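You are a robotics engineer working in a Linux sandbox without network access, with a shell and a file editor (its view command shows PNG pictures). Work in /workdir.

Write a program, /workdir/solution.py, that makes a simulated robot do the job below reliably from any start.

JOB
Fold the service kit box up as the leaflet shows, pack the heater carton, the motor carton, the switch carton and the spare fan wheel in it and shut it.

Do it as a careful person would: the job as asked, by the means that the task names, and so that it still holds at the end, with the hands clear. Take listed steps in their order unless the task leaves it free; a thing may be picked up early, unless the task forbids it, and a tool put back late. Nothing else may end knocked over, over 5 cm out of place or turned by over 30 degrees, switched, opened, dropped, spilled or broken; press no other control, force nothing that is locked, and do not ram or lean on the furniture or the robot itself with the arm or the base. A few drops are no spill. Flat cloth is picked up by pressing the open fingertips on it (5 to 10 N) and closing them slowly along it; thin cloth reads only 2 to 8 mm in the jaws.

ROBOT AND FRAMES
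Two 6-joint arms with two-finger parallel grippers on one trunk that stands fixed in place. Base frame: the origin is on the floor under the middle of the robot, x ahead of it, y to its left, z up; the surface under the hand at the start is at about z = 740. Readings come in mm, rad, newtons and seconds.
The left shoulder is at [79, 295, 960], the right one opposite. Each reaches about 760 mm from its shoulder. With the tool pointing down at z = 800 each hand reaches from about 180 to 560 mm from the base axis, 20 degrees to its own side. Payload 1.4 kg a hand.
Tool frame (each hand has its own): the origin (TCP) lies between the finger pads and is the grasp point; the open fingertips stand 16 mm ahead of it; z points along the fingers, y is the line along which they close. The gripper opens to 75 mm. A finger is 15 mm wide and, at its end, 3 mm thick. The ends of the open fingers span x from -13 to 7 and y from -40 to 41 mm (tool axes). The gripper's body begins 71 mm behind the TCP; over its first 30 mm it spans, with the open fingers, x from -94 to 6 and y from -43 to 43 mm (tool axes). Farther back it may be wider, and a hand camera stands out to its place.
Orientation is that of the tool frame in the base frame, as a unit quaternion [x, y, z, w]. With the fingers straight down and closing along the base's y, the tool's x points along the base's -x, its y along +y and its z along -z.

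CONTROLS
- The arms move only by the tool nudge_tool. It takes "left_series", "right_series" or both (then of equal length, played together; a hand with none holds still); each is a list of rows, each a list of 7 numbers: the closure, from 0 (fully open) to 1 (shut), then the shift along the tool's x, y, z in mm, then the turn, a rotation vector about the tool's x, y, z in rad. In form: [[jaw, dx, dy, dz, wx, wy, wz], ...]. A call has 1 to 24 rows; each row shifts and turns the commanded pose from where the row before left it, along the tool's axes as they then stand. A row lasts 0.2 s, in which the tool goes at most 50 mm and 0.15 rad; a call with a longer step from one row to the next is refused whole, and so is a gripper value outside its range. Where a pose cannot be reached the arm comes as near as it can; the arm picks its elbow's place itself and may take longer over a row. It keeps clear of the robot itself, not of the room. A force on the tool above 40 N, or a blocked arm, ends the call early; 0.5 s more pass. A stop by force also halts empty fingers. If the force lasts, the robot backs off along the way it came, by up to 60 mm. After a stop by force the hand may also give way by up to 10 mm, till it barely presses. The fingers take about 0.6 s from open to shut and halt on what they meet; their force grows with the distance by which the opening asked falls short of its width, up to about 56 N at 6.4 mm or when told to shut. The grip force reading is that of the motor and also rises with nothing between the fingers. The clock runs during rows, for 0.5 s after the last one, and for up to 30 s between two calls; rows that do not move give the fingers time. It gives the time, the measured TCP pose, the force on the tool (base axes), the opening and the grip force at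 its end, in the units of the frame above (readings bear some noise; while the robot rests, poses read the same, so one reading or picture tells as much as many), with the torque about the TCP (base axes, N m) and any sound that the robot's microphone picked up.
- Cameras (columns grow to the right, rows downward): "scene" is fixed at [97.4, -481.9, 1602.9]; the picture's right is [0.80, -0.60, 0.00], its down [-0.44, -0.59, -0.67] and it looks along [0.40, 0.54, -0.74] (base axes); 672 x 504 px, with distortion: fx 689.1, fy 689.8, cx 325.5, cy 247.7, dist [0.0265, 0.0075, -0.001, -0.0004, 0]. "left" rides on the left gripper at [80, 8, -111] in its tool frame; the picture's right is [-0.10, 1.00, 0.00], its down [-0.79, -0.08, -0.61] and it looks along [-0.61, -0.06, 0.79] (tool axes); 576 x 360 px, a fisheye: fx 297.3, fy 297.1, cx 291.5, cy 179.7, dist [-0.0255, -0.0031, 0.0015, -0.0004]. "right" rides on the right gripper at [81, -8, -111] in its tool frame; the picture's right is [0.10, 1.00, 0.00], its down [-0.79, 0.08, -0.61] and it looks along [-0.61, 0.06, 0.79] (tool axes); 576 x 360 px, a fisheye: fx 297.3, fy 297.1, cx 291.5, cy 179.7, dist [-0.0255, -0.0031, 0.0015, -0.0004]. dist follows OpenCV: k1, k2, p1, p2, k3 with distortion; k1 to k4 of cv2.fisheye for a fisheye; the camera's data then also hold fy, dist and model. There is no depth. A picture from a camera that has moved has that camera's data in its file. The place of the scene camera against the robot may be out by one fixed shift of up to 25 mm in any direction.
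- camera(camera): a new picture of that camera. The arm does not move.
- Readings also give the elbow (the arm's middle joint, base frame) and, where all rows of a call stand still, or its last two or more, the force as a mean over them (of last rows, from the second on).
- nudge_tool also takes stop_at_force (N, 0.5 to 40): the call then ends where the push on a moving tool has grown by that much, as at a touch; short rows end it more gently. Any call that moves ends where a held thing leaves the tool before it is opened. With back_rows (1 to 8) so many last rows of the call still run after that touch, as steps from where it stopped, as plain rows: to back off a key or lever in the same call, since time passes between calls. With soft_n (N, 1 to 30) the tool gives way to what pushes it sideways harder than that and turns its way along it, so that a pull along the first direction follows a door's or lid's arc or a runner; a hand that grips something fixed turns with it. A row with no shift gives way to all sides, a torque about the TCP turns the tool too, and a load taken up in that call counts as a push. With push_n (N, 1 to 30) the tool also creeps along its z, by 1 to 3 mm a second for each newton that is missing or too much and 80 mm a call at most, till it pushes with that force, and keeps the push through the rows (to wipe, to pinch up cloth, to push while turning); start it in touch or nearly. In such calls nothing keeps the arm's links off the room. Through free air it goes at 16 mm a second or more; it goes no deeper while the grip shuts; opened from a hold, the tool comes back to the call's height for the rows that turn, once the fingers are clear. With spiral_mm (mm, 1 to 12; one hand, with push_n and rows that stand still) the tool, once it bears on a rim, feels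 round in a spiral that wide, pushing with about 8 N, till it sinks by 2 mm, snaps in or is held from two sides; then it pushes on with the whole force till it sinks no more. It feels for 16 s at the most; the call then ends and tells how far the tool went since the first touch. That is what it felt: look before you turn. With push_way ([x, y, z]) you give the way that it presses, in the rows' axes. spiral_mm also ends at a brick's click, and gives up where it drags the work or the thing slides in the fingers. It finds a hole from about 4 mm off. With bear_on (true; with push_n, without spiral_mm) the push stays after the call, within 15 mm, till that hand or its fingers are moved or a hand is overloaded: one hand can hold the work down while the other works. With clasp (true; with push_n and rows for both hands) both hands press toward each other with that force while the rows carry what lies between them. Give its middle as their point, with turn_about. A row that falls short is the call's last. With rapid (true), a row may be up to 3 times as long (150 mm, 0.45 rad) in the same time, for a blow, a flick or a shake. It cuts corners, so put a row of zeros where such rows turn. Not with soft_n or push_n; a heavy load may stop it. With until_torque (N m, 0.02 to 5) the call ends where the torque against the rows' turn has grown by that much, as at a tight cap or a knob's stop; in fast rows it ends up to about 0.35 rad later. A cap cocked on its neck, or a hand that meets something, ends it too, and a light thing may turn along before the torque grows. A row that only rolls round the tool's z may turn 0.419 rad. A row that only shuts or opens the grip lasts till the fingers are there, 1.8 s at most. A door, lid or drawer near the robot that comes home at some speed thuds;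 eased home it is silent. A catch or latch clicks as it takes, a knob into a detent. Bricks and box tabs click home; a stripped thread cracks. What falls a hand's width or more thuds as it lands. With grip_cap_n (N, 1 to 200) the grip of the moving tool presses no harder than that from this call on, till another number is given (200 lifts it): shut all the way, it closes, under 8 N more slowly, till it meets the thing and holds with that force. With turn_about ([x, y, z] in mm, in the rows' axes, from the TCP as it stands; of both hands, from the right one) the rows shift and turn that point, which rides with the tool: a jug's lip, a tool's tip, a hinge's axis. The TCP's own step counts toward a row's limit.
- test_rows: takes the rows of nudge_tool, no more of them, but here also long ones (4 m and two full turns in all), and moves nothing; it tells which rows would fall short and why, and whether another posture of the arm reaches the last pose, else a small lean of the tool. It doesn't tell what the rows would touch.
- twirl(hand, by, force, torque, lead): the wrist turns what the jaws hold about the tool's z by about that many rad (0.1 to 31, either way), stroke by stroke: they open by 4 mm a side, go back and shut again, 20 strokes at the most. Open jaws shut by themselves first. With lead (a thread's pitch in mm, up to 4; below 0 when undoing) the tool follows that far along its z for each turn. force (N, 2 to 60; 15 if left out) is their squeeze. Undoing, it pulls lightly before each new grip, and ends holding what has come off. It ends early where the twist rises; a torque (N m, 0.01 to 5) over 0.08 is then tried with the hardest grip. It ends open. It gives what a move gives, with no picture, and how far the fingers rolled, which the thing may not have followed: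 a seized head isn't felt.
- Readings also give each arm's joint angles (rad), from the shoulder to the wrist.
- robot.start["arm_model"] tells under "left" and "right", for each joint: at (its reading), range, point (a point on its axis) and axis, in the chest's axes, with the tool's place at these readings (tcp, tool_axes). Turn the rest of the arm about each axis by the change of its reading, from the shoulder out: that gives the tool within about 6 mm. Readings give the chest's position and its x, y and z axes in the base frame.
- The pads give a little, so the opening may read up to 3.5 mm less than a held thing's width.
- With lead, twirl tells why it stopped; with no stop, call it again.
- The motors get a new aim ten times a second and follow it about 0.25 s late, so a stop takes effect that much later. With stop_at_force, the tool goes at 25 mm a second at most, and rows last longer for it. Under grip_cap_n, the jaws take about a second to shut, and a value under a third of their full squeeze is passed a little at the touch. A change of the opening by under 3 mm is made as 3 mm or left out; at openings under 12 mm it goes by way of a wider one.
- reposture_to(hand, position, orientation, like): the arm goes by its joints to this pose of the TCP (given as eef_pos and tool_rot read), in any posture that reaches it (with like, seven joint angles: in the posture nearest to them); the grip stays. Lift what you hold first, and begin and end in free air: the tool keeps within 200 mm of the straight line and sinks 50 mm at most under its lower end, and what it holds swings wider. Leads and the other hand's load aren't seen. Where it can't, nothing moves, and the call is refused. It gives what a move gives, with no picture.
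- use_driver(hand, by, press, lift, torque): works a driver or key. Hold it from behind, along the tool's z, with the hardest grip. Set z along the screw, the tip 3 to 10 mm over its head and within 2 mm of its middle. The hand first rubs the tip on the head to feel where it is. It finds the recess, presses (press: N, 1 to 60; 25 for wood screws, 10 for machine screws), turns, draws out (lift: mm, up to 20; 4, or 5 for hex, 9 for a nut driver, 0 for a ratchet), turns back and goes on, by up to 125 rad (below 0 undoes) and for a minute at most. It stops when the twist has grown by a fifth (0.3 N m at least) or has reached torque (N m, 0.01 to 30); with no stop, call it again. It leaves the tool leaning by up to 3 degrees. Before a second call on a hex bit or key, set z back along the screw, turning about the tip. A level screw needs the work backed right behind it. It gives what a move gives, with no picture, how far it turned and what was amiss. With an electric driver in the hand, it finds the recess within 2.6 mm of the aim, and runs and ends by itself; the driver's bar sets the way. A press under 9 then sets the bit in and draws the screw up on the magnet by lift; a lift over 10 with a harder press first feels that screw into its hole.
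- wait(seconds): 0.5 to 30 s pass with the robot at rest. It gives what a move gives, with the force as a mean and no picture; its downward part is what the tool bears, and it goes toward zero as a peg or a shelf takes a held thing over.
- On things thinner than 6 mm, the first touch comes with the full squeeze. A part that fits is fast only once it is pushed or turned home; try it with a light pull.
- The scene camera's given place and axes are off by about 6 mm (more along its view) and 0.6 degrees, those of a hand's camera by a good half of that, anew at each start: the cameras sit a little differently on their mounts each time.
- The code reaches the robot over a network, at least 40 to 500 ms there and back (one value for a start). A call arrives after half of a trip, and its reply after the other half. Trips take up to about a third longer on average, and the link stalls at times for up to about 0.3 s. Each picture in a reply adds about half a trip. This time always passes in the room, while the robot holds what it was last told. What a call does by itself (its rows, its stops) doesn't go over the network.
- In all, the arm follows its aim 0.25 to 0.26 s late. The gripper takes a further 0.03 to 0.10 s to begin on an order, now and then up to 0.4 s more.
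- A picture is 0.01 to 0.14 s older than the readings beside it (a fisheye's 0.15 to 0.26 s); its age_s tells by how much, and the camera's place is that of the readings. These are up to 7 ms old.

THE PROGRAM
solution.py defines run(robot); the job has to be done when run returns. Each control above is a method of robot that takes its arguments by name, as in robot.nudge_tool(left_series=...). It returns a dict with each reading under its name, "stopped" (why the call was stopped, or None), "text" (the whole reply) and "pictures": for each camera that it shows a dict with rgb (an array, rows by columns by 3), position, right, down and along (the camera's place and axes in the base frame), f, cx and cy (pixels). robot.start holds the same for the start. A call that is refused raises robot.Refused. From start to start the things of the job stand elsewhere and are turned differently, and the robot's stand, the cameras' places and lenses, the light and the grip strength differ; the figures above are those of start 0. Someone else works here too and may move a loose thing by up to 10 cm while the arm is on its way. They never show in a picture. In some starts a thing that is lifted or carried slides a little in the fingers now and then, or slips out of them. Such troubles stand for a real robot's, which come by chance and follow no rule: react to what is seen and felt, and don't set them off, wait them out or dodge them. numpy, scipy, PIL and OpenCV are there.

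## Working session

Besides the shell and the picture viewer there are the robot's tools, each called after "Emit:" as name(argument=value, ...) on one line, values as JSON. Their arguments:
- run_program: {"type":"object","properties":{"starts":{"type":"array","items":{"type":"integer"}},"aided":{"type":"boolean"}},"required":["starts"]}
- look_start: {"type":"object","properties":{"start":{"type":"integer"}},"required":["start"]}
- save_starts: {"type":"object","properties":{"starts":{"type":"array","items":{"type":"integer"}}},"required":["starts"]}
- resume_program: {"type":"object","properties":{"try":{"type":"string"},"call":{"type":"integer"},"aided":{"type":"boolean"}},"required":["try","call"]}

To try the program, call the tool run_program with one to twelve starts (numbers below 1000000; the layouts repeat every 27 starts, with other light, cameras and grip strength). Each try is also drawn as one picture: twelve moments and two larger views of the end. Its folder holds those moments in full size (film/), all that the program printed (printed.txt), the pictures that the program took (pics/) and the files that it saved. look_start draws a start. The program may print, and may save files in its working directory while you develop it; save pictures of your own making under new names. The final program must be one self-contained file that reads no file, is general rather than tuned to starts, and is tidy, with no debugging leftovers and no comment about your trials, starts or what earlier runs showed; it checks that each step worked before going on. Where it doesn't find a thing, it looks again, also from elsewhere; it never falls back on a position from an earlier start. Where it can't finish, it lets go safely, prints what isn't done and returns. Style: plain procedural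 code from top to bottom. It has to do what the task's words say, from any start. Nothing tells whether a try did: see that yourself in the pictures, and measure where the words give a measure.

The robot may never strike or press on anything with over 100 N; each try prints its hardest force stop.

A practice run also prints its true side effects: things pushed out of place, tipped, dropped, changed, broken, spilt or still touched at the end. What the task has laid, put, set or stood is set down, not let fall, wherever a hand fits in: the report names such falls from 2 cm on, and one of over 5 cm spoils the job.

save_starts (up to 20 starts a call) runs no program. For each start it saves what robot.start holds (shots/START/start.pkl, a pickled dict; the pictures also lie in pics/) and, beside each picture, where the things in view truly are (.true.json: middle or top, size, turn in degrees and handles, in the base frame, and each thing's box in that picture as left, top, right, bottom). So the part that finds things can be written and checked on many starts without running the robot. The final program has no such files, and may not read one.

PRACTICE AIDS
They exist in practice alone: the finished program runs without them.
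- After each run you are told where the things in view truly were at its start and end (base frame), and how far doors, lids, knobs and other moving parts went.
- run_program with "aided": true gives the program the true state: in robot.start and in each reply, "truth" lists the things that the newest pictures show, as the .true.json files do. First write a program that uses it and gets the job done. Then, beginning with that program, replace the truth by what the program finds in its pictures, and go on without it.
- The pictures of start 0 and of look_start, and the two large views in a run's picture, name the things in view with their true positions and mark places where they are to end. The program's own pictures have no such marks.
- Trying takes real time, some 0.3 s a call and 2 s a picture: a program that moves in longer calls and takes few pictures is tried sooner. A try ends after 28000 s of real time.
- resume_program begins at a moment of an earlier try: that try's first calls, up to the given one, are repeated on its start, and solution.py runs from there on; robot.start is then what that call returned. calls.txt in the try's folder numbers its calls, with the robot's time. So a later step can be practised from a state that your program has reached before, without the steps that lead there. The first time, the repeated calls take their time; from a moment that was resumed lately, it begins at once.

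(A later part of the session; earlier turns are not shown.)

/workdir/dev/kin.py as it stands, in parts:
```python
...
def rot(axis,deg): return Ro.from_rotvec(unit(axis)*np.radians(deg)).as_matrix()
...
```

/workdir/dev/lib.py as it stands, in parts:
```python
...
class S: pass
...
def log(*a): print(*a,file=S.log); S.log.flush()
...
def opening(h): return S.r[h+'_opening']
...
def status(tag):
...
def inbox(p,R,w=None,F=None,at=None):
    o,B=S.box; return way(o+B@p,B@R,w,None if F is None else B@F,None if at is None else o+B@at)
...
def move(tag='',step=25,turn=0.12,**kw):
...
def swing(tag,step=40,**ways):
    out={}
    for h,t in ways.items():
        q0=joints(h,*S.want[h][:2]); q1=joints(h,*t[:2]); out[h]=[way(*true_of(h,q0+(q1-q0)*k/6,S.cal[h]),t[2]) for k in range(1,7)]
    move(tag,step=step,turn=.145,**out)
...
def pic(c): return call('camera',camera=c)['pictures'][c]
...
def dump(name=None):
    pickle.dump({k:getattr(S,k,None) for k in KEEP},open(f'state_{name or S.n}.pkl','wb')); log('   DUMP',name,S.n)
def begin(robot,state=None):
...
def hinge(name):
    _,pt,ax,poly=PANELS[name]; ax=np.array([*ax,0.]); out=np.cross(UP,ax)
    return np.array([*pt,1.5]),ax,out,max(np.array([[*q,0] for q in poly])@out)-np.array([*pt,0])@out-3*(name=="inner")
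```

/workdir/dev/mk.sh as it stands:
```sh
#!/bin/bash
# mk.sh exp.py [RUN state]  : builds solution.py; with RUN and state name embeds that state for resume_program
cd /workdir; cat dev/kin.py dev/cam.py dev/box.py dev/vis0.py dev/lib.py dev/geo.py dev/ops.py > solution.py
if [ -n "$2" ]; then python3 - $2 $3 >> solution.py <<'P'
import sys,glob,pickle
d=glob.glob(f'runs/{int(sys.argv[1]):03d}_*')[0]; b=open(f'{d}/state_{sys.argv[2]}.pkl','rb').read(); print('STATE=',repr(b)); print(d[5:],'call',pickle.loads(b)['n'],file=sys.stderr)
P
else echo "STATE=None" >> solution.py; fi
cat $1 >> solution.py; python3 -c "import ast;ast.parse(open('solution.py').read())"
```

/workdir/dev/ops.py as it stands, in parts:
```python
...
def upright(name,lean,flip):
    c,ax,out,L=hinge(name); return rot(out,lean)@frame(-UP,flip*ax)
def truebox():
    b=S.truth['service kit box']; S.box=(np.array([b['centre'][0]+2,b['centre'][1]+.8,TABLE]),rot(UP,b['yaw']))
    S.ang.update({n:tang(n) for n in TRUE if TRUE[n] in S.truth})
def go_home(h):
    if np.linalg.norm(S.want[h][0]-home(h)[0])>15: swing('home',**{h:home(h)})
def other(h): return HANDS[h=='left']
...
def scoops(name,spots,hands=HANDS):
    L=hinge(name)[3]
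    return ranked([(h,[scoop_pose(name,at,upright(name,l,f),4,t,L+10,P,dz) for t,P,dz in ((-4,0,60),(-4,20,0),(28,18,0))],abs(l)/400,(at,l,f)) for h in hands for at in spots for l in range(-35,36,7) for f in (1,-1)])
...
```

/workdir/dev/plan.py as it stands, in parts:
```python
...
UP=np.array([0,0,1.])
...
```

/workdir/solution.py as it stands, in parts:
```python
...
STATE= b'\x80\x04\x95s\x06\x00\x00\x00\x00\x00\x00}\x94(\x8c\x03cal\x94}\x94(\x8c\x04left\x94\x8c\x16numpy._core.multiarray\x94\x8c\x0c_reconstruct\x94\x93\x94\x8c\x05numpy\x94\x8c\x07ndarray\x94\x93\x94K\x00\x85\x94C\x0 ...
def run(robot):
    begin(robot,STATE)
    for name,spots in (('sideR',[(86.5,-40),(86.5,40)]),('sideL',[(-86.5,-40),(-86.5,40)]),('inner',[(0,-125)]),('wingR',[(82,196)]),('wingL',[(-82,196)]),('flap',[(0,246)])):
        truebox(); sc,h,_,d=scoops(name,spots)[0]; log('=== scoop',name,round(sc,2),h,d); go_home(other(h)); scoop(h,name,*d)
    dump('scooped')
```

```bash
cd /workdir; for r in 018 020 021 024 026 027; do echo "--- $r"; cat runs/${r}_*/log.txt | cut -c1-150 | head -42; done
```

```text
--- 018
#32 over l:[-103,-9,85] e[1,1,2] F[11,-5,0] o75 g0 | 411 39 742 y177 t0 
   look l 165 0.25 tips [-140.9, -9.9, 83.0] [-66.0, -9.8, 82.3] box [411.5  40.4 740.9] [0.9 0.1] 177.4
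#34 near l:[-104,-10,23] e[0,0,4] F[-1,0,1] o75 g0 |  
   look l 147 0.23 tips [-139.4, -10.2, 21.4] [-64.5, -10.2, 25.0] box [413.4  39.7 740.8] [0.7 0.2] 177.5
#37 down l:[-103,-10,0] e[1,1,0] F[1,0,20] o74 g0 |  
   look l 114 0.25 tips [-144.0, -9.1, 1.9] [-70.0, -10.3, 5.7] box [409.4  39.5 737.7] [0.8 0.1] 177.7
   a 16.528648009290833
#39 close l:[-108,-9,3] e[-4,1,3] F[-1,0,20] o62 g8 | 414 39 741 y177 t0 
#40 f22 l:[-102,-9,10] e[-1,1,0] F[-2,0,18] o45 g0 |  
#41 f42 l:[-97,-9,13] e[0,1,-4] F[1,-1,17] o42 g0 |  
#43 open l:[-118,-8,6] e[-10,2,4] F[6,-4,14] o73 g0 |  
   look l 121 0.24 tips [-153.2, -9.4, 7.5] [-80.0, -9.7, 4.8] box [411.2  38.4 738.7] [1.2 0.1] 177.6
   a 6.547778263123547
#45 close l:[-114,-9,3] e[-5,1,3] F[-4,0,19] o48 g9 | 415 39 742 y177 t0 
#46 f18 l:[-110,-9,8] e[-3,1,-1] F[0,-1,19] o37 g0 | 416 39 742 y177 t0 
#47 f36 l:[-105,-10,11] e[-1,0,-5] F[-1,0,16] o33 g0 |  
#49 open l:[-132,1,7] e[-13,10,4] F[7,-1,14] o75 g0 |  
   look l 120 0.26 tips [-164.0, 4.0, 7.8] [-89.2, 3.0, 4.2] box [416.4  41.5 739.8] [ 1.4 -0. ] 177.3
   a -2.6693701942087102
   MARGIN close left 0.0 [ 0.46  1.62  0.28  1.32 -0.35 -1.21]
#51 close l:[-115,3,2] e[-2,13,1] F[1,-1,19] o39 g10 | 417 39 742 y177 t0 
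#52 f14 l:[-109,3,6] e[3,12,-2] F[-2,1,18] o24 g0 | 418 39 742 y177 t0 
#53 f28 l:[-105,2,7] e[4,12,-6] F[1,1,15] o24 g0 |  
#55 upright l:[-99,2,4] e[-7,12,1] F[6,-2,10] o0 g22 | 420 39 742 y177 t0 
#57 vice l:[-90,-6,7] e[-4,4,1] F[-1,0,0] o0 g21 | 413 42 742 y178 t0 
#59 f100 l:[-87,-7,6] e[-1,3,-1] F[-4,2,4] o0 g22 | 412 42 741 y179 t0 
#60 f110 l:[-87,-7,5] e[-2,3,-1] F[-2,1,2] o0 g21 |  
#61 f118 l:[-85,-7,5] e[-1,3,-1] F[-4,2,3] o0 g21 |  
#63 wait l:[-85,-7,5] e[-1,2,-1] F[-2,0,2] o0 g21 |  
#64 let go l:[-87,-8,12] e[0,2,3] F[3,-1,1] o50 g0 | 410 42 742 y179 t0 
#65 up l:[-84,-9,77] e[2,1,-5] F[6,-3,-2] o75 g0 |  
#67 wait l:[-85,-9,77] e[2,1,-4] F[0,0,0] o75 g0 |  
   DUMP sideL 67
--- 020
#32 over l:[-103,-9,85] e[1,1,2] F[11,-5,0] o75 g0 | 411 39 742 y177 t0 
   look l 168 0.25 tips [-141.1, -9.9, 83.0] [-66.2, -9.7, 82.3] box [411.4  40.4 740.9] [0.9 0.1] 177.4
#34 near l:[-110,-11,19] e[1,-1,2] F[5,-2,0] o64 g0 |  
   look l 139 0.23 tips [-139.2, -11.1, 16.1] [-75.5, -10.8, 20.4] box [413.5  40.1 741.1] [0.8 0.1] 177.4
#37 down l:[-109,-9,0] e[2,2,-1] F[5,-2,22] o63 g0 |  
#38 close l:[-112,-8,0] e[-3,2,-1] F[-5,0,20] o47 g17 | 415 39 742 y177 t0 
#39 t4 l:[-112,-8,3] e[-2,1,-2] F[-1,-1,21] o44 g16 | 415 39 741 y177 t0 ls=7
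#40 t30 l:[-104,-9,10] e[2,0,-5] F[-1,0,18] o44 g16 |  ls=32
#42 open l:[-103,-9,19] e[0,1,2] F[10,-3,1] o75 g0 | 412 39 742 y177 t0 ls=12
   look l 141 0.24 tips [-140.8, -9.0, 20.1] [-65.9, -9.3, 19.9] box [413.3  40.1 740.5] [0.9 0.1] 177.6
#45 down l:[-99,-8,1] e[3,2,-2] F[-2,-1,25] o75 g0 | 412 39 741 y177 t0 
#46 close l:[-97,-8,1] e[2,2,-2] F[2,-3,24] o70 g12 |  ls=13
#47 f34 l:[-93,-9,6] e[4,1,-4] F[-2,-1,23] o66 g6 |  ls=33
#48 f56 l:[-98,-8,16] e[-7,2,-2] F[3,-1,3] o45 g0 | 408 39 741 y178 t0 ls=21 STOP stopped in row 9 (left hand): the arm was blocked (hand on something
   DUMP None 48
--- 021
#32 over l:[-104,-10,85] e[0,0,2] F[7,-3,0] o75 g0 | 411 39 742 y177 t0 
   look l 166 0.22 tips [-141.4, -10.0, 83.6] [-66.5, -9.8, 82.8] box [412.1  40.4 740.1] [0.8 0.4] 177.6
#34 near l:[-110,-11,19] e[1,-1,2] F[8,-4,0] o64 g0 |  
   look l 138 0.24 tips [-140.9, -11.5, 16.5] [-77.2, -11.3, 20.6] box [413.   39.6 740.2] [0.8 0.2] 177.6
#36 down l:[-108,-10,1] e[2,1,1] F[4,-2,20] o63 g0 |  
#37 close l:[-112,-9,1] e[-3,1,0] F[4,-2,20] o48 g11 | 414 39 742 y177 t0 
#38 t4 l:[-113,-9,4] e[-3,1,-1] F[-1,-1,18] o44 g14 | 414 39 741 y177 t0 ls=7
#39 t30 l:[-106,-10,11] e[0,0,-5] F[0,-1,16] o41 g0 | 414 39 742 y177 t0 ls=2
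#40 open l:[-104,-10,20] e[-1,0,3] F[-4,3,0] o75 g0 | 413 39 742 y177 t0 ls=5
   look l 142 0.23 tips [-140.3, -9.6, 19.6] [-65.4, -9.3, 19.0] box [414.5  40.4 741.1] [0.8 0.2] 177.2
#42 down l:[-100,-9,0] e[2,1,-2] F[6,-4,20] o75 g0 | 413 39 741 y177 t0 
#43 close l:[-99,-8,1] e[1,1,-2] F[1,-1,18] o69 g9 |  ls=6
#44 f27 l:[-101,-8,8] e[-3,2,-3] F[3,-4,17] o57 g7 |  ls=25
#45 f49 l:[-101,-8,12] e[-8,2,-7] F[-6,1,12] o45 g5 | 412 39 741 y177 t0 ls=36
#47 open l:[-94,-9,20] e[1,1,3] F[10,-4,0] o75 g0 | 397 38 742 y180 t0 ls=13
   look l 104 0.24 tips [-147.0, -3.1, 19.8] [-72.2, -7.3, 19.3] box [398.7  39.  741.6] [0.9 0. ] -179.8
#49 down l:[-100,-9,0] e[2,1,-2] F[0,-2,19] o75 g0 | 397 38 741 y180 t0 
#50 close l:[-98,-9,0] e[1,1,-2] F[-1,0,20] o68 g9 | 398 38 741 y180 t0 
#51 f27 l:[-104,-9,5] e[-6,1,-3] F[4,-4,18] o52 g8 |  ls=25
#52 f41 l:[-104,-8,9] e[-8,1,-4] F[-2,1,15] o48 g5 |  ls=34
#54 upright l:[-105,-8,5] e[-25,2,2] F[-2,0,9] o43 g9 | 395 38 741 y180 t0 ls=21
#56 vice l:[-111,-7,12] e[-23,3,6] F[-6,2,0] o23 g0 | 391 37 742 y180 t0 ls=12 STOP stopped in row 2 (left hand): the held thing left the tool; the co
   DUMP None 56
--- 024
scoop 0.3 left ((86.5, -40), 0, 1)
#32 home l:[25,-65,80] e[1,-1,-4] F[-1,-1,-1] o0 g46 r:[93,374,173] e[0,-2,-1] F[0,-1,0] o75 g0 | 411 39 742 y177 t0 
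#33 over l:[110,-42,74] e[0,-2,1] F[0,1,1] o64 g0 |  
#35 near l:[110,-40,17] e[-1,0,2] F[3,-3,1] o64 g0 |  
#36 down l:[113,-40,0] e[4,0,-1] F[-6,2,19] o64 g0 |  
#37 close l:[116,-40,0] e[7,0,-1] F[2,-1,19] o52 g11 | 409 40 742 y178 t0 
#38 t6 l:[114,-40,4] e[5,0,-1] F[3,0,19] o51 g16 |  rs=9
#39 t28 l:[108,-39,13] e[2,1,-2] F[2,0,18] o41 g0 |  rs=4
#40 open l:[112,-40,61] e[0,0,-2] F[-3,3,-3] o75 g0 | 412 40 742 y177 t0 
push 0.23 left (86.5, -40) 0 1 12
hold -0.07 (array([ 35., -50.,   3.]), (5, 0, 110))
#42 over l:[123,-40,63] e[0,0,-1] F[-4,4,-1] o45 g0 |  
#43 over r:[8,-11,96] e[-26,39,18] F[0,7,1] o0 g46 |  
      >> right hand out of reach, approached as far as the arm can: row 23 (row 23: the arm would meet the other arm; short by 11.0 mm and 0.052 rad)
   DUMP None 43
--- 026
scoop 0.3 left ((86.5, -40), 0, 1)
#32 over l:[110,-41,73] e[0,-1,0] F[1,-2,0] o64 g0 | 411 39 742 y177 t0 
#34 near l:[110,-40,17] e[-1,0,2] F[0,-1,1] o67 g0 |  
#35 down l:[112,-38,0] e[4,2,0] F[-2,0,20] o67 g0 |  
#36 close l:[114,-38,0] e[7,1,-1] F[0,0,20] o56 g14 | 408 40 742 y178 t0 
#37 t8 l:[112,-39,6] e[5,1,-1] F[3,0,19] o56 g10 | 408 40 741 y178 t0 rs=12
#38 again l:[116,-40,0] e[8,0,-1] F[1,2,19] o71 g0 | 411 40 741 y177 t0 
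#39 close l:[111,-40,0] e[6,0,-1] F[1,0,19] o56 g16 | 410 40 741 y178 t0 
#40 t28 l:[102,-38,13] e[0,2,-4] F[3,-2,17] o43 g0 | 411 40 742 y177 t0 rs=8
#41 open l:[112,-41,61] e[0,-1,-2] F[-6,3,-2] o74 g0 | 413 41 742 y177 t0 
   pair 0.2 0.23 left ((86.5, -45), 28, 1, 12) 0.24 (array([35., 45.,  3.]), (25, 25, -55), 15) 51.0
#43 over l:[128,-44,62] e[0,1,-1] F[-3,2,0] o47 g0 |  
#44 over r:[33,47,82] e[-2,2,2] F[-5,-3,-1] o0 g46 |  
#45 near r:[34,45,20] e[-1,0,3] F[1,1,3] o0 g46 |  
#46 hold r:[37,49,1] e[2,3,-4] F[0,2,14] o0 g46 | 413 41 741 y177 t0 
#48 near l:[128,-45,18] e[0,0,1] F[1,2,3] o32 g0 |  
#49 down l:[128,-45,10] e[0,0,1] F[1,0,1] o32 g0 |  
#50 under l:[113,-49,8] e[-4,-4,1] F[4,-1,-1] o29 g2 | 417 40 741 y175 t0 rs=10
#51 f20 l:[103,-53,14] e[-5,-8,-2] F[7,-2,-2] o29 g2 | 423 37 741 y172 t0 rs=16
#52 f40 l:[98,-53,24] e[-4,-7,-4] F[3,0,-5] o29 g2 | 425 37 742 y172 t0 rs=29
#53 f60 l:[63,-39,50] e[-27,6,13] F[3,-1,1] o29 g0 | 426 37 741 y171 t0 rs=9
#54 f80 l:[45,-39,57] e[-33,6,15] F[2,0,0] o29 g0 |  
#55 f95 l:[37,-41,54] e[-31,4,12] F[2,-1,-1] o29 g0 |  
#56 f105 l:[32,-42,48] e[-29,3,9] F[4,-1,1] o29 g0 |  
#57 f112 l:[29,-43,45] e[-28,2,7] F[2,-1,0] o29 g0 |  
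#59 back l:[84,-46,36] e[-2,-1,-2] F[-2,1,0] o29 g0 |  
#60 wait l:[84,-46,35] e[-2,-1,-2] F[0,1,-1] o29 g0 |  
#61 wait l:[84,-46,36] e[-2,-1,-2] F[0,1,0] o29 g0 |  
#62 up l:[86,-47,104] e[0,-2,-3] F[1,0,-1] o29 g0 |  
#63 up l:[86,-47,104] e[-1,-2,-3] F[0,0,-1] o29 g0 | 426 37 742 y171 t0 
   DUMP sideR 65
--- 027
scoop 0.3 left ((86.5, -40), 0, 1)
#32 over l:[110,-41,74] e[-1,-1,1] F[-3,1,0] o64 g0 | 411 39 742 y177 t0 
#34 near l:[110,-40,17] e[-1,0,2] F[-1,-1,1] o67 g0 |  
#35 down l:[113,-39,0] e[5,1,0] F[-3,1,20] o67 g0 |  
#36 close l:[115,-39,0] e[8,1,-1] F[-1,0,20] o54 g15 | 408 40 742 y178 t0 
#37 t8 l:[113,-40,6] e[6,0,-1] F[3,0,19] o53 g12 | 408 40 741 y178 t0 rs=12
#38 again l:[117,-41,0] e[9,-1,-1] F[4,-1,21] o71 g0 | 412 40 742 y177 t0 
#39 close l:[111,-41,0] e[6,-1,-1] F[2,0,19] o54 g9 | 411 40 742 y177 t0 
#40 t28 l:[100,-39,10] e[-2,1,-7] F[3,-2,17] o28 g0 | 412 40 742 y177 t0 rs=4
#41 open l:[111,-40,62] e[-1,0,-1] F[-4,2,-1] o75 g0 | 415 40 742 y176 t0 
   pair 0.11 0.23 left ((86.5, -45), 28, 1, 12) 0.15 (array([-50.,  45.,   3.]), (10, 25, -55), 20) 58.0
#43 over l:[130,-44,67] e[0,1,0] F[-4,2,0] o48 g0 |  
#44 over r:[-50,48,83] e[0,3,3] F[9,4,0] o0 g46 |  
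#45 near r:[-52,46,20] e[-1,1,3] F[11,5,2] o0 g46 |  
#46 hold r:[-49,48,1] e[1,3,-3] F[-1,1,20] o0 g46 | 415 40 741 y176 t0 
#48 near l:[130,-45,23] e[-1,0,2] F[0,1,1] o30 g0 r:[-49,48,1] e[1,3,-3] F[-1,1,18] o0 g46 |  
#49 down l:[130,-45,8] e[-1,0,1] F[0,0,0] o30 g0 r:[-49,48,1] e[1,3,-3] F[-1,1,20] o0 g46 |  
#50 under l:[118,-48,8] e[-2,-3,1] F[6,-1,2] o30 g3 r:[-44,49,1] e[6,4,-4] F[-5,2,19] o0 g46 | 416 40 741 y176 t0 
#51 f25 l:[69,-35,46] e[-45,10,21] F[-1,1,-1] o30 g0 r:[-43,49,0] e[6,3,-4] F[-4,2,19] o0 g46 | 418 42 741 y174 t0 rs=5
#52 f40 l:[60,-37,56] e[-46,8,22] F[3,0,-1] o30 g0 r:[-43,49,0] e[6,3,-4] F[-10,0,18] o0 g46 |  
#53 f60 l:[59,-37,52] e[-33,8,20] F[-2,2,-1] o30 g0 r:[-46,48,1] e[4,3,-4] F[-5,1,18] o0 g46 |  
#54 f80 l:[44,-39,50] e[-34,6,16] F[2,0,-2] o30 g0 r:[-46,48,1] e[4,3,-4] F[-5,0,20] o0 g46 |  
#55 f95 l:[37,-41,48] e[-32,3,12] F[5,-1,0] o30 g0 r:[-46,48,1] e[4,3,-3] F[-3,1,21] o0 g46 | 417 42 741 y174 t0 
#56 f105 l:[32,-43,47] e[-30,2,9] F[3,-1,1] o30 g0 r:[-46,48,2] e[4,2,-3] F[-2,2,19] o0 g46 |  
#57 f112 l:[30,-44,43] e[-28,1,7] F[2,-1,0] o30 g0 r:[-46,48,2] e[3,2,-3] F[-4,1,19] o0 g46 |  
#59 back l:[88,-46,35] e[0,-1,-2] F[-3,0,0] o30 g0 r:[-48,47,1] e[2,2,-3] F[4,2,19] o0 g46 |  
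#60 wait l:[88,-46,35] e[1,-1,-2] F[-1,0,-2] o30 g0 r:[-49,47,1] e[1,2,-3] F[2,2,18] o0 g46 |  
#61 wait l:[89,-46,35] e[1,-1,-2] F[-1,0,-1] o30 g0 r:[-49,47,1] e[1,2,-3] F[0,1,18] o0 g46 | 417 43 741 y174 t0 
#62 up l:[88,-47,105] e[0,-2,-2] F[0,0,-2] o30 g0 r:[-49,47,1] e[1,2,-3] F[2,1,19] o0 g46 |  
#63 up l:[88,-46,105] e[1,-1,-2] F[0,0,0] o30 g0 r:[-49,45,71] e[0,0,-4] F[-1,-1,-1] o0 g46 | 417 43 742 y174 t0 
   DUMP sideR 65
```

```bash
cd /workdir; cat > dev/e1.py <<'E'
def sp(name,at,R0,a,tilt,w,P,dz=0,wc=None,share=0):
    c,ax,out,L=hinge(name); A=np.array([*at,3.+dz+6*abs(R0[2,0])])-out*a; T=rot(ax,tilt); R=T@R0
    return inbox(A+T@out*w/2-16*R[:,2],R,w if wc is None else wc,-UP*P,A+T@out*w*share)
def scoop2(h,name,at,lean,flip,a0=16):
    L=hinge(name)[3]; R0=upright(name,lean,flip); P=lambda *x,**k:sp(name,at,R0,*x,**k); S.show=(h,)
    w0=min(75,L+a0+8); a0=w0-L-7
    swing('over',**{h:P(a0,0,w0,0,70)})
    move('near',step=20,**{h:P(a0,-3,w0,0,14)})
    move('down',step=4,**{h:[P(a0,-3,w0,0,0),P(a0,-3,w0,20,share=.35)]})
    move('close',step=2,grip_cap_n=14,**{h:[P(a0,-3,L+a0,20,wc=L+9,share=.35)]*5}); pic(h)
    for t,wc in ((1,9),(5,9),(9,6),(13,6),(18,3),(23,3),(28,0)):
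        w=opening(h); a=max(0,w-L)
        move(f't{t}',step=4,turn=.04,**{h:P(a,t,w,20,wc=L+wc)}); pic(h)
        if S.r[h+'_finger_force']<2: break
    move('open',step=8,turn=.08,**{h:[P(a,t,w,3,wc=w+3),P(a,t,w,0,4,wc=w+12),P(12,t/2,75,0,12),P(12,0,75,0,60)]}); pic(h); truebox()
def run(robot):
    begin(robot,STATE)
    for name,spots in (('sideR',[(86.5,-40),(86.5,40)]),('sideL',[(-86.5,-40),(-86.5,40)]),('inner',[(0,-125)]),('wingR',[(82,196)]),('wingL',[(-82,196)]),('flap',[(0,246)])):
        truebox(); sc,h,_,d=scoops(name,spots)[0]; log('=== scoop',name,round(sc,2),h,d); go_home(other(h)); scoop2(h,name,*d)
    dump('scooped')
E
dev/mk.sh dev/e1.py 17 flat
```

```text
017_start5 call 31
```

Emit:
resume_program(try="017_start5", call=31, aided=true)

```text
start 5: the program ran to its end; ended at 199 s after 106 calls; force stops 0; side effects: none; picture: runs/029_start5/film.png
truly, at the start (base frame, mm): service kit box middle [423.0, 6.0, 741.0], turned 172.0 degrees; heater carton middle [442.0, 275.0, 753.0], turned 2.0 degrees; service kit box inside top [422.0, 4.0, 743.0], turned 172.0 degrees; motor carton middle [692.0, 149.0, 753.0], turned -20.0 degrees; switch carton middle [465.0, -357.0, 751.0], turned -180.0 degrees; spare fan wheel middle [513.0, -282.0, 748.0], turned -163.0 degrees; service kit box right side middle [312.0, 20.0, 741.0], turned to 0.0 degrees (shut 90.0, open 0.0); service kit box right front ear middle [325.0, 114.0, 741.0], turned to -0.0 degrees (shut 90.0, open 0.0); service kit box right lid wing middle [299.0, -165.0, 741.0], turned to 0.0 degrees (shut 90.0, open 0.0); service kit box right back ear middle [300.0, -72.0, 741.0], turned to 0.0 degrees (shut 90.0, open 0.0); service kit box lid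 middle [399.0, -175.0, 741.0], turned to -0.0 degrees (shut 90.0, open 0.0); service kit box back wall middle [410.0, -87.0, 741.0], turned to -0.0 degrees (shut 90.0, open 0.0); service kit box front wall middle [435.0, 99.0, 741.0], turned to -0.0 degrees (shut 90.0, open 0.0); service kit box wall top middle [439.0, 126.0, 741.0], turned to -0.0 degrees (shut 90.0, open 0.0); service kit box lid flap middle [388.0, -258.0, 741.0], turned to 0.0 degrees (shut 90.0, open 0.0); service kit box inner wall middle [442.0, 153.0, 741.0], turned to -0.0 degrees (shut 90.0, open 0.0)
truly, at the end (base frame, mm): service kit box middle [408.0, 39.0, 742.0], turned 177.0 degrees; heater carton middle [442.0, 275.0, 753.0], turned 2.0 degrees; service kit box inside top [408.0, 38.0, 743.0], turned 177.0 degrees; motor carton middle [692.0, 149.0, 753.0], turned -20.0 degrees; switch carton middle [465.0, -357.0, 751.0], turned -180.0 degrees; spare fan wheel middle [513.0, -282.0, 748.0], turned -163.0 degrees; service kit box lid flap middle [395.0, -226.0, 744.0], turned to 7.4 degrees (shut 90.0, open 0.0); service kit box lid middle [399.0, -143.0, 742.0], turned to 0.0 degrees (shut 90.0, open 0.0); service kit box right lid wing middle [299.0, -141.0, 744.0], turned to 6.3 degrees (shut 90.0, open 0.0); service kit box left lid wing middle [499.0, -151.0, 743.0], turned to 5.9 degrees (shut 90.0, open 0.0); service kit box back wall middle [403.0, -54.0, 742.0], turned to -0.0 degrees (shut 90.0, open 0.0); service kit box right back ear middle [293.0, -48.0, 743.0], turned to 0.0 degrees (shut 90.0, open 0.0); service kit box left back ear middle [514.0, -59.0, 742.0], turned to 0.0 degrees (shut 90.0, open 0.0); service kit box inner wall middle [415.0, 188.0, 744.0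], turned to 5.6 degrees (shut 90.0, open 0.0); service kit box right front ear middle [302.0, 139.0, 743.0], turned to 0.0 degrees (shut 90.0, open 0.0); service kit box wall top middle [414.0, 161.0, 742.0], turned to 0.1 degrees (shut 90.0, open 0.0)
truly, parts that move: service kit box right side turns from 90 (shut) to 0 (open) degrees: 0 at the start, 0 to 18.6 on the way, 3.9 at the end; service kit box right front ear turns from 90 (shut) to 0 (open) degrees: -0 at the start, -0 to -0 on the way, 0 at the end; service kit box right lid wing turns from 90 (shut) to 0 (open) degrees: 0 at the start, 0 to 19.8 on the way, 6.3 at the end; service kit box right back ear turns from 90 (shut) to 0 (open) degrees: 0 at the start, 0 to 0 on the way, 0 at the end; service kit box lid turns from 90 (shut) to 0 (open) degrees: -0 at the start, -0 to 0.1 on the way, 0 at the end; service kit box back wall turns from 90 (shut) to 0 (open) degrees: -0 at the start, -0.1 to -0 on the way, -0 at the end; service kit box front wall turns from 90 (shut) to 0 (open) degrees: -0 at the start, -0.1 to -0 on the way, 0 at the end; service kit box wall top turns from 90 (shut) to 0 (open) degrees: -0 at the start, -0 to 9.3 on the way, 0.1 at the end
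```

```bash
cd /workdir; cat runs/029*/log.txt | grep -v -e ' over ' -e ' near '; ls runs/029*/pics | head -5
```

```text
=== scoop sideR 0.3 left ((86.5, -40), 0, 1)
#34 down l:[108,-38,1] e[2,1,0] F[-2,0,20] o73 g0 |  
#35 close l:[109,-39,0] e[6,0,-2] F[2,-1,20] o63 g12 | 409 40 741 y178 t0 
#37 t1 l:[108,-40,2] e[5,0,-2] F[2,0,19] o62 g12 |  rs=4
#39 t5 l:[108,-40,4] e[4,0,-2] F[3,-1,18] o62 g10 |  rs=9
#41 t9 l:[108,-40,7] e[4,0,-1] F[3,0,20] o61 g10 |  rs=14
#43 t13 l:[107,-40,9] e[3,1,-1] F[3,0,19] o60 g9 |  rs=19
#45 t18 l:[103,-39,10] e[0,1,-2] F[4,-1,20] o50 g0 |  rs=4
#47 open l:[112,-40,61] e[0,0,-2] F[0,-1,-1] o75 g0 | 411 40 742 y177 t0 
=== scoop sideL -0.06 left ((-86.5, -40), -35, 1)
#52 down l:[-102,-44,-3] e[3,-4,-7] F[1,0,19] o75 g0 | 411 41 742 y177 t0 
#53 close l:[-103,-43,-2] e[0,-3,-7] F[-2,1,16] o64 g10 | 413 41 741 y177 t0 
#55 t1 l:[-103,-43,0] e[1,-3,-7] F[-6,0,17] o64 g9 |  ls=5
#57 t5 l:[-103,-43,2] e[0,-3,-7] F[-1,0,17] o62 g10 |  ls=10
#59 t9 l:[-103,-43,3] e[1,-3,-8] F[-2,0,17] o60 g9 |  ls=14
#61 t13 l:[-101,-43,4] e[3,-3,-9] F[-2,1,17] o53 g0 | 414 41 741 y177 t0 ls=1
#63 open l:[-112,-40,65] e[0,0,-2] F[7,1,3] o75 g0 | 410 40 742 y178 t0 
=== scoop inner 0.3 left ((0, -125), 0, -1)
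#67 down l:[-1,-145,-2] e[-1,-2,-3] F[-1,2,18] o69 g0 | 410 40 741 y178 t0 
#68 close l:[0,-144,-2] e[0,-4,-3] F[0,0,19] o61 g12 | 410 43 742 y178 t0 
#70 t1 l:[0,-143,0] e[0,-3,-4] F[-1,-1,17] o61 g12 |  iwl=1 wt=2
#72 t5 l:[0,-143,2] e[0,-3,-3] F[2,-2,18] o60 g11 |  iwl=4 wt=4
#74 t9 l:[-1,-142,5] e[-1,-3,-3] F[2,-2,19] o60 g9 |  iwl=6 wt=7
#76 t13 l:[-1,-143,7] e[-1,-4,-3] F[1,-2,19] o57 g8 |  iwl=9 wt=9
#78 t18 l:[-1,-145,9] e[-1,-5,-3] F[-3,-1,19] o49 g13 |  iwl=12
#80 t23 l:[-1,-144,11] e[-1,-1,-2] F[3,-3,19] o49 g12 | 410 43 741 y178 t0 iwl=17
#82 t28 l:[-1,-143,13] e[-1,0,-1] F[-4,1,19] o49 g10 | 410 43 742 y178 t0 iwl=22
#84 open l:[-1,-151,60] e[-1,0,-3] F[0,1,0] o75 g0 | 410 38 742 y178 t0 iwl=6
=== scoop wingR 0.3 right ((82, 196), 0, -1)
#86 home l:[120,-288,172] e[-2,-1,-2] F[2,2,-2] o75 g0 |  
#89 down r:[101,196,1] e[4,0,-1] F[-3,-1,18] o64 g0 |  
#90 close r:[100,197,0] e[6,1,-1] F[2,1,17] o56 g14 | 408 38 742 y177 t0 
#92 t1 r:[100,198,2] e[6,1,-2] F[2,1,17] o56 g13 |  rlw=5
#94 t5 r:[100,197,4] e[5,1,-1] F[3,1,19] o56 g11 |  rlw=11
#96 t9 r:[99,197,6] e[5,1,-1] F[3,0,17] o55 g10 |  rlw=16
#98 t13 r:[101,197,8] e[7,1,-1] F[1,-2,17] o48 g9 |  rlw=20
#100 t18 r:[101,197,9] e[4,1,-1] F[2,0,19] o43 g0 | 408 38 742 y178 t0 rlw=6
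#102 open r:[107,195,64] e[0,0,1] F[-4,-2,-2] o74 g0 | 410 37 742 y178 t0 
=== scoop wingL 0.18 right ((-82, 196), 0, 1)
#106 down r:[-95,195,-1] e[2,-1,-2] F[1,0,19] o63 g0 |  
#107 close r:[-94,194,-1] e[0,-2,-2] F[-1,0,19] o58 g16 | 411 37 742 y178 t0 llw=1
#109 t1 r:[-94,193,1] e[-1,-2,-2] F[-1,-2,19] o57 g14 |  llw=6
#111 t5 r:[-93,193,3] e[0,-3,-2] F[-3,0,19] o57 g12 |  llw=12
#113 t9 r:[-92,193,5] e[1,-3,-2] F[-5,-1,17] o57 g10 |  llw=17
#115 t13 r:[-93,193,7] e[0,-3,-3] F[-4,-1,13] o53 g5 |  llw=22
#117 t18 r:[-94,193,7] e[0,-3,-4] F[-3,-2,17] o44 g0 |  llw=6
#119 open r:[-107,194,65] e[1,-2,2] F[10,6,0] o75 g0 | 408 37 742 y177 t0 
=== scoop flap 0.3 right ((0, 246), 0, 1)
#123 down r:[0,262,-1] e[0,1,-2] F[3,0,18] o63 g0 |  
#124 close r:[0,261,-1] e[0,3,-2] F[1,1,18] o56 g14 | 408 35 742 y177 t0 
#126 t1 r:[0,261,1] e[0,3,-3] F[-2,2,18] o56 g13 |  lf=4
#128 t5 r:[0,260,3] e[0,3,-2] F[3,2,19] o56 g12 |  lf=10
#130 t9 r:[0,260,5] e[0,2,-2] F[3,4,19] o56 g9 |  lf=16
#132 t13 r:[0,260,7] e[0,2,-2] F[1,2,19] o54 g9 |  lf=21
#134 t18 r:[-1,259,9] e[-1,2,-2] F[-3,-1,18] o44 g0 | 408 36 742 y177 t0 lf=7
#136 open r:[1,271,61] e[1,0,-2] F[2,0,-1] o74 g0 | 408 39 742 y177 t0 
   DUMP scooped 137
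048_left.json
048_left.png
050_left.json
050_left.png
052_left.json
```

```bash
cd /workdir; ls runs/029*/pics/*.png | sed 's/.*\///' | tr '\n' ' '; cat > dev/crop.py <<'E'
import sys,glob,cv2,numpy as np
run=glob.glob(f'/workdir/runs/{int(sys.argv[1]):03d}_*')[0]; x0,y0,x1,y1=map(int,sys.argv[2].split(',')); s=float(sys.argv[3]); cols=int(sys.argv[4])
fs=sorted(glob.glob(run+'/pics/*.png')); ims=[]
for i in sys.argv[5].split(','):
    f=fs[int(i)]; im=cv2.resize(cv2.imread(f)[y0:y1,x0:x1],None,fx=s,fy=s,interpolation=cv2.INTER_CUBIC); cv2.putText(im,f.split('/')[-1][:-4],(4,14),0,.5,(0,255,255),1); ims.append(im)
while len(ims)%cols: ims.append(ims[0]*0)
cv2.imwrite('/workdir/v/s.png',np.vstack([np.hstack(ims[i:i+cols]) for i in range(0,len(ims),cols)]))
E
python3 dev/crop.py 29 200,130,400,240 2.5 3 -7,-6,-5,-4,-3,-2
```

```text
048_left.png 050_left.png 052_left.png 055_left.png 057_left.png 059_left.png 062_left.png 070_left.png 073_left.png 075_left.png 077_left.png 079_left.png 082_left.png 088_left.png 090_left.png 092_left.png 094_left.png 097_left.png 099_left.png 101_left.png 103_left.png 106_left.png 113_right.png 115_right.png 117_right.png 119_right.png 122_right.png 124_right.png 126_right.png 132_right.png 135_right.png 137_right.png 139_right.png 141_right.png 143_right.png 146_right.png 152_right.png 154_right.png 156_right.png 158_right.png 160_right.png 162_right.png 165_right.png 
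```

View /workdir/v/s.png

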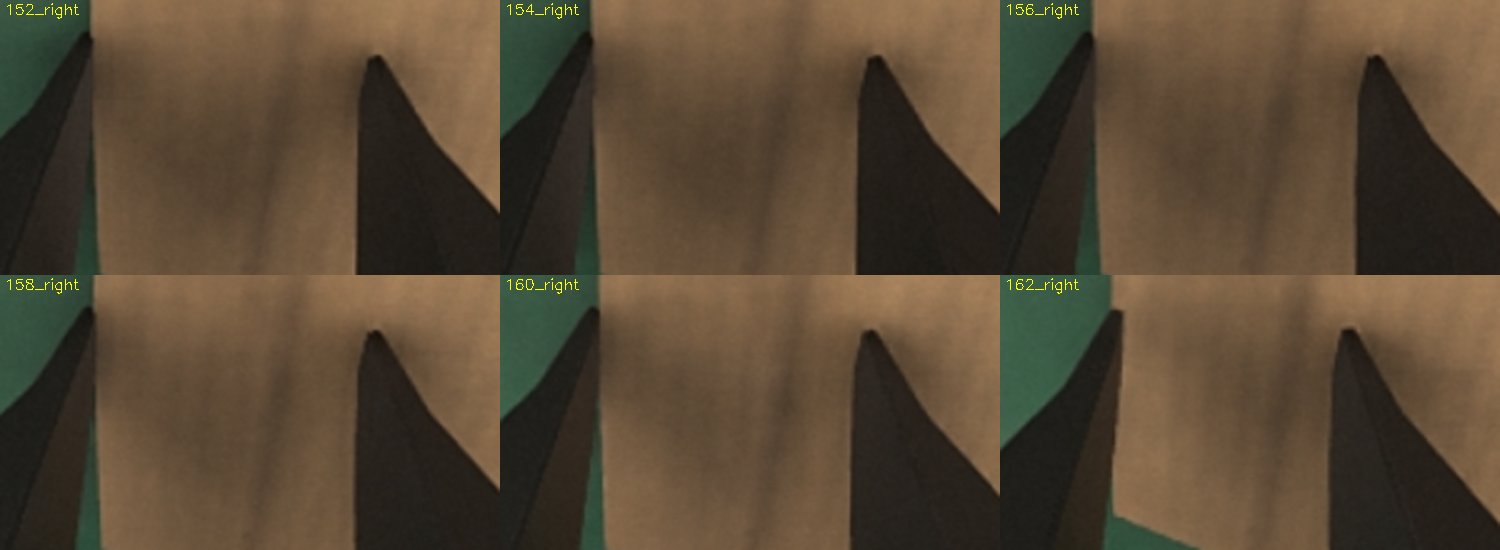

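```bash
cd /workdir
cat > dev/e1.py <<'E'
def sp(name,at,R0,a,tilt,w,P,dz=0,wc=None,share=0):
    c,ax,out,L=hinge(name); A=np.array([*at,3.+dz+6*abs(R0[2,0])])-out*a; T=rot(ax,tilt); R=T@R0
    return inbox(A+T@out*w/2-16*R[:,2],R,w if wc is None else wc,-UP*P,A+T@out*w*share)
def ratchet(h,name,at,lean,flip):
    L=hinge(name)[3]; R0=upright(name,lean,flip); P=lambda *x,**k:sp(name,at,R0,*x,**k); S.show=(h,)
    swing('over',**{h:P(10,0,L+17,0,70)})
    move('near',step=20,**{h:P(10,-3,L+17,0,14)})
    move('down',step=4,**{h:[P(10,-3,L+17,0,0),P(10,-3,L+17,20,share=.35)]})
    move('close',step=2,grip_cap_n=200,**{h:[P(10-k*2,-3,L+10-k*2,20,wc=L+9-k*3,share=.35) for k in range(5)]})
    move('t6',step=4,turn=.04,**{h:P(0,6,L,20,wc=L-6)})
    move('t28',step=4,turn=.04,**{h:P(0,28,L,18,wc=L-6)}); pic(h); status('')
    w=L
    for k in range(6):
        move('back',step=8,turn=.08,**{h:[P(0,28,L+8,14),P(0,-3,L+8,18,share=.2)]}); pic(h)
        move('close',step=4,grip_cap_n=20,**{h:[P(0,-3,w*.9,20,wc=0)]*6}); w=opening(h)
        if w<8: break
        move('tilt',step=4,turn=.05,**{h:P(0,28,w,18,wc=0)}); w=opening(h); pic(h); status('')
        if w<8: break
    move('over',step=4,turn=.05,**{h:P(0,22,3,10,wc=0)}); pic(h); status('')
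    move('open',step=8,turn=.08,**{h:[P(0,10,3,3,wc=0),P(0,0,3,0,4,wc=3),P(0,0,3,0,6,wc=30),P(0,0,3,0,75,wc=30)]}); pic(h); truebox()
def run(robot):
    begin(robot,STATE)
    for name,spots in (('sideR',[(86.5,-30),(86.5,30)]),('wingL',[(-82,196)]),('flap',[(0,246)])):
        truebox(); sc,h,_,d=scoops(name,spots)[0]; log('=== scoop',name,round(sc,2),h,d); go_home(other(h)); ratchet(h,name,*d)
    dump('scooped')
E
dev/mk.sh dev/e1.py 17 flat
```

```text
017_start5 call 31
```

Emit:
resume_program(try="017_start5", call=31, aided=true)

```text
start 5: the program ran to its end; ended at 287 s after 124 calls; force stops 0; side effects: none; picture: runs/030_start5/film.png
truly, at the start (base frame, mm): service kit box middle [423.0, 6.0, 741.0], turned 172.0 degrees; heater carton middle [442.0, 275.0, 753.0], turned 2.0 degrees; service kit box inside top [422.0, 4.0, 743.0], turned 172.0 degrees; motor carton middle [692.0, 149.0, 753.0], turned -20.0 degrees; switch carton middle [465.0, -357.0, 751.0], turned -180.0 degrees; spare fan wheel middle [513.0, -282.0, 748.0], turned -163.0 degrees; service kit box right side middle [312.0, 20.0, 741.0], turned to 0.0 degrees (shut 90.0, open 0.0); service kit box right front ear middle [325.0, 114.0, 741.0], turned to -0.0 degrees (shut 90.0, open 0.0); service kit box right lid wing middle [299.0, -165.0, 741.0], turned to 0.0 degrees (shut 90.0, open 0.0); service kit box right back ear middle [300.0, -72.0, 741.0], turned to 0.0 degrees (shut 90.0, open 0.0); service kit box lid middle [399.0, -175.0, 741.0], turned to -0.0 degrees (shut 90.0, open 0.0); service kit box back wall middle [410.0, -87.0, 741.0], turned to -0.0 degrees (shut 90.0, open 0.0); service kit box front wall middle [435.0, 99.0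, 741.0], turned to -0.0 degrees (shut 90.0, open 0.0); service kit box wall top middle [439.0, 126.0, 741.0], turned to -0.0 degrees (shut 90.0, open 0.0); service kit box lid flap middle [388.0, -258.0, 741.0], turned to 0.0 degrees (shut 90.0, open 0.0); service kit box inner wall middle [442.0, 153.0, 741.0], turned to -0.0 degrees (shut 90.0, open 0.0)
truly, at the end (base frame, mm): service kit box middle [424.0, 57.0, 742.0], turned 176.0 degrees; heater carton middle [442.0, 275.0, 753.0], turned 2.0 degrees; service kit box inside top [424.0, 55.0, 743.0], turned 176.0 degrees; motor carton middle [692.0, 149.0, 753.0], turned -20.0 degrees; switch carton middle [465.0, -357.0, 751.0], turned -180.0 degrees; spare fan wheel middle [513.0, -282.0, 748.0], turned -163.0 degrees; service kit box lid flap middle [404.0, -206.0, 751.0], turned to 26.5 degrees (shut 90.0, open 0.0); service kit box lid middle [410.0, -125.0, 742.0], turned to 0.1 degrees (shut 90.0, open 0.0); service kit box left lid wing middle [503.0, -135.0, 756.0], turned to 51.3 degrees (shut 90.0, open 0.0); service kit box right lid wing middle [310.0, -120.0, 742.0], turned to 0.6 degrees (shut 90.0, open 0.0); service kit box back wall middle [417.0, -37.0, 742.0], turned to -0.0 degrees (shut 90.0, open 0.0); service kit box right back ear middle [309.0, -28.0, 752.0], turned to 0.0 degrees (shut 90.0, open 0.0); service kit box left back ear middle [528.0, -44.0, 742.0], turned to 0.0 degrees (shut 90.0, open 0.0); service kit box right front ear middle [323.0, 160.0, 752.0], turned to 0.0 degrees (shut 90.0, open 0.0); service kit box inner wall middle [436.0, 206.0, 742.0], turned to -0.0 degrees (shut 90.0, open 0.0); service kit box wall top middle [434.0, 178.0, 742.0], turned to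 -0.0 degrees (shut 90.0, open 0.0)
truly, parts that move: service kit box right side turns from 90 (shut) to 0 (open) degrees: 0 at the start, 0 to 50.6 on the way, 26.1 at the end; service kit box right front ear turns from 90 (shut) to 0 (open) degrees: -0 at the start, -0 to -0 on the way, 0 at the end; service kit box right lid wing turns from 90 (shut) to 0 (open) degrees: 0 at the start, 0 to 0.6 on the way, 0.6 at the end; service kit box right back ear turns from 90 (shut) to 0 (open) degrees: 0 at the start, 0 to 0 on the way, 0 at the end; service kit box lid turns from 90 (shut) to 0 (open) degrees: -0 at the start, -0.1 to 0.1 on the way, 0.1 at the end; service kit box back wall turns from 90 (shut) to 0 (open) degrees: -0 at the start, -0.1 to -0 on the way, -0 at the end; service kit box front wall turns from 90 (shut) to 0 (open) degrees: -0 at the start, -0 to 0.1 on the way, 0 at the end; service kit box wall top turns from 90 (shut) to 0 (open) degrees: -0 at the start, -0 to -0 on the way, -0 at the end
```

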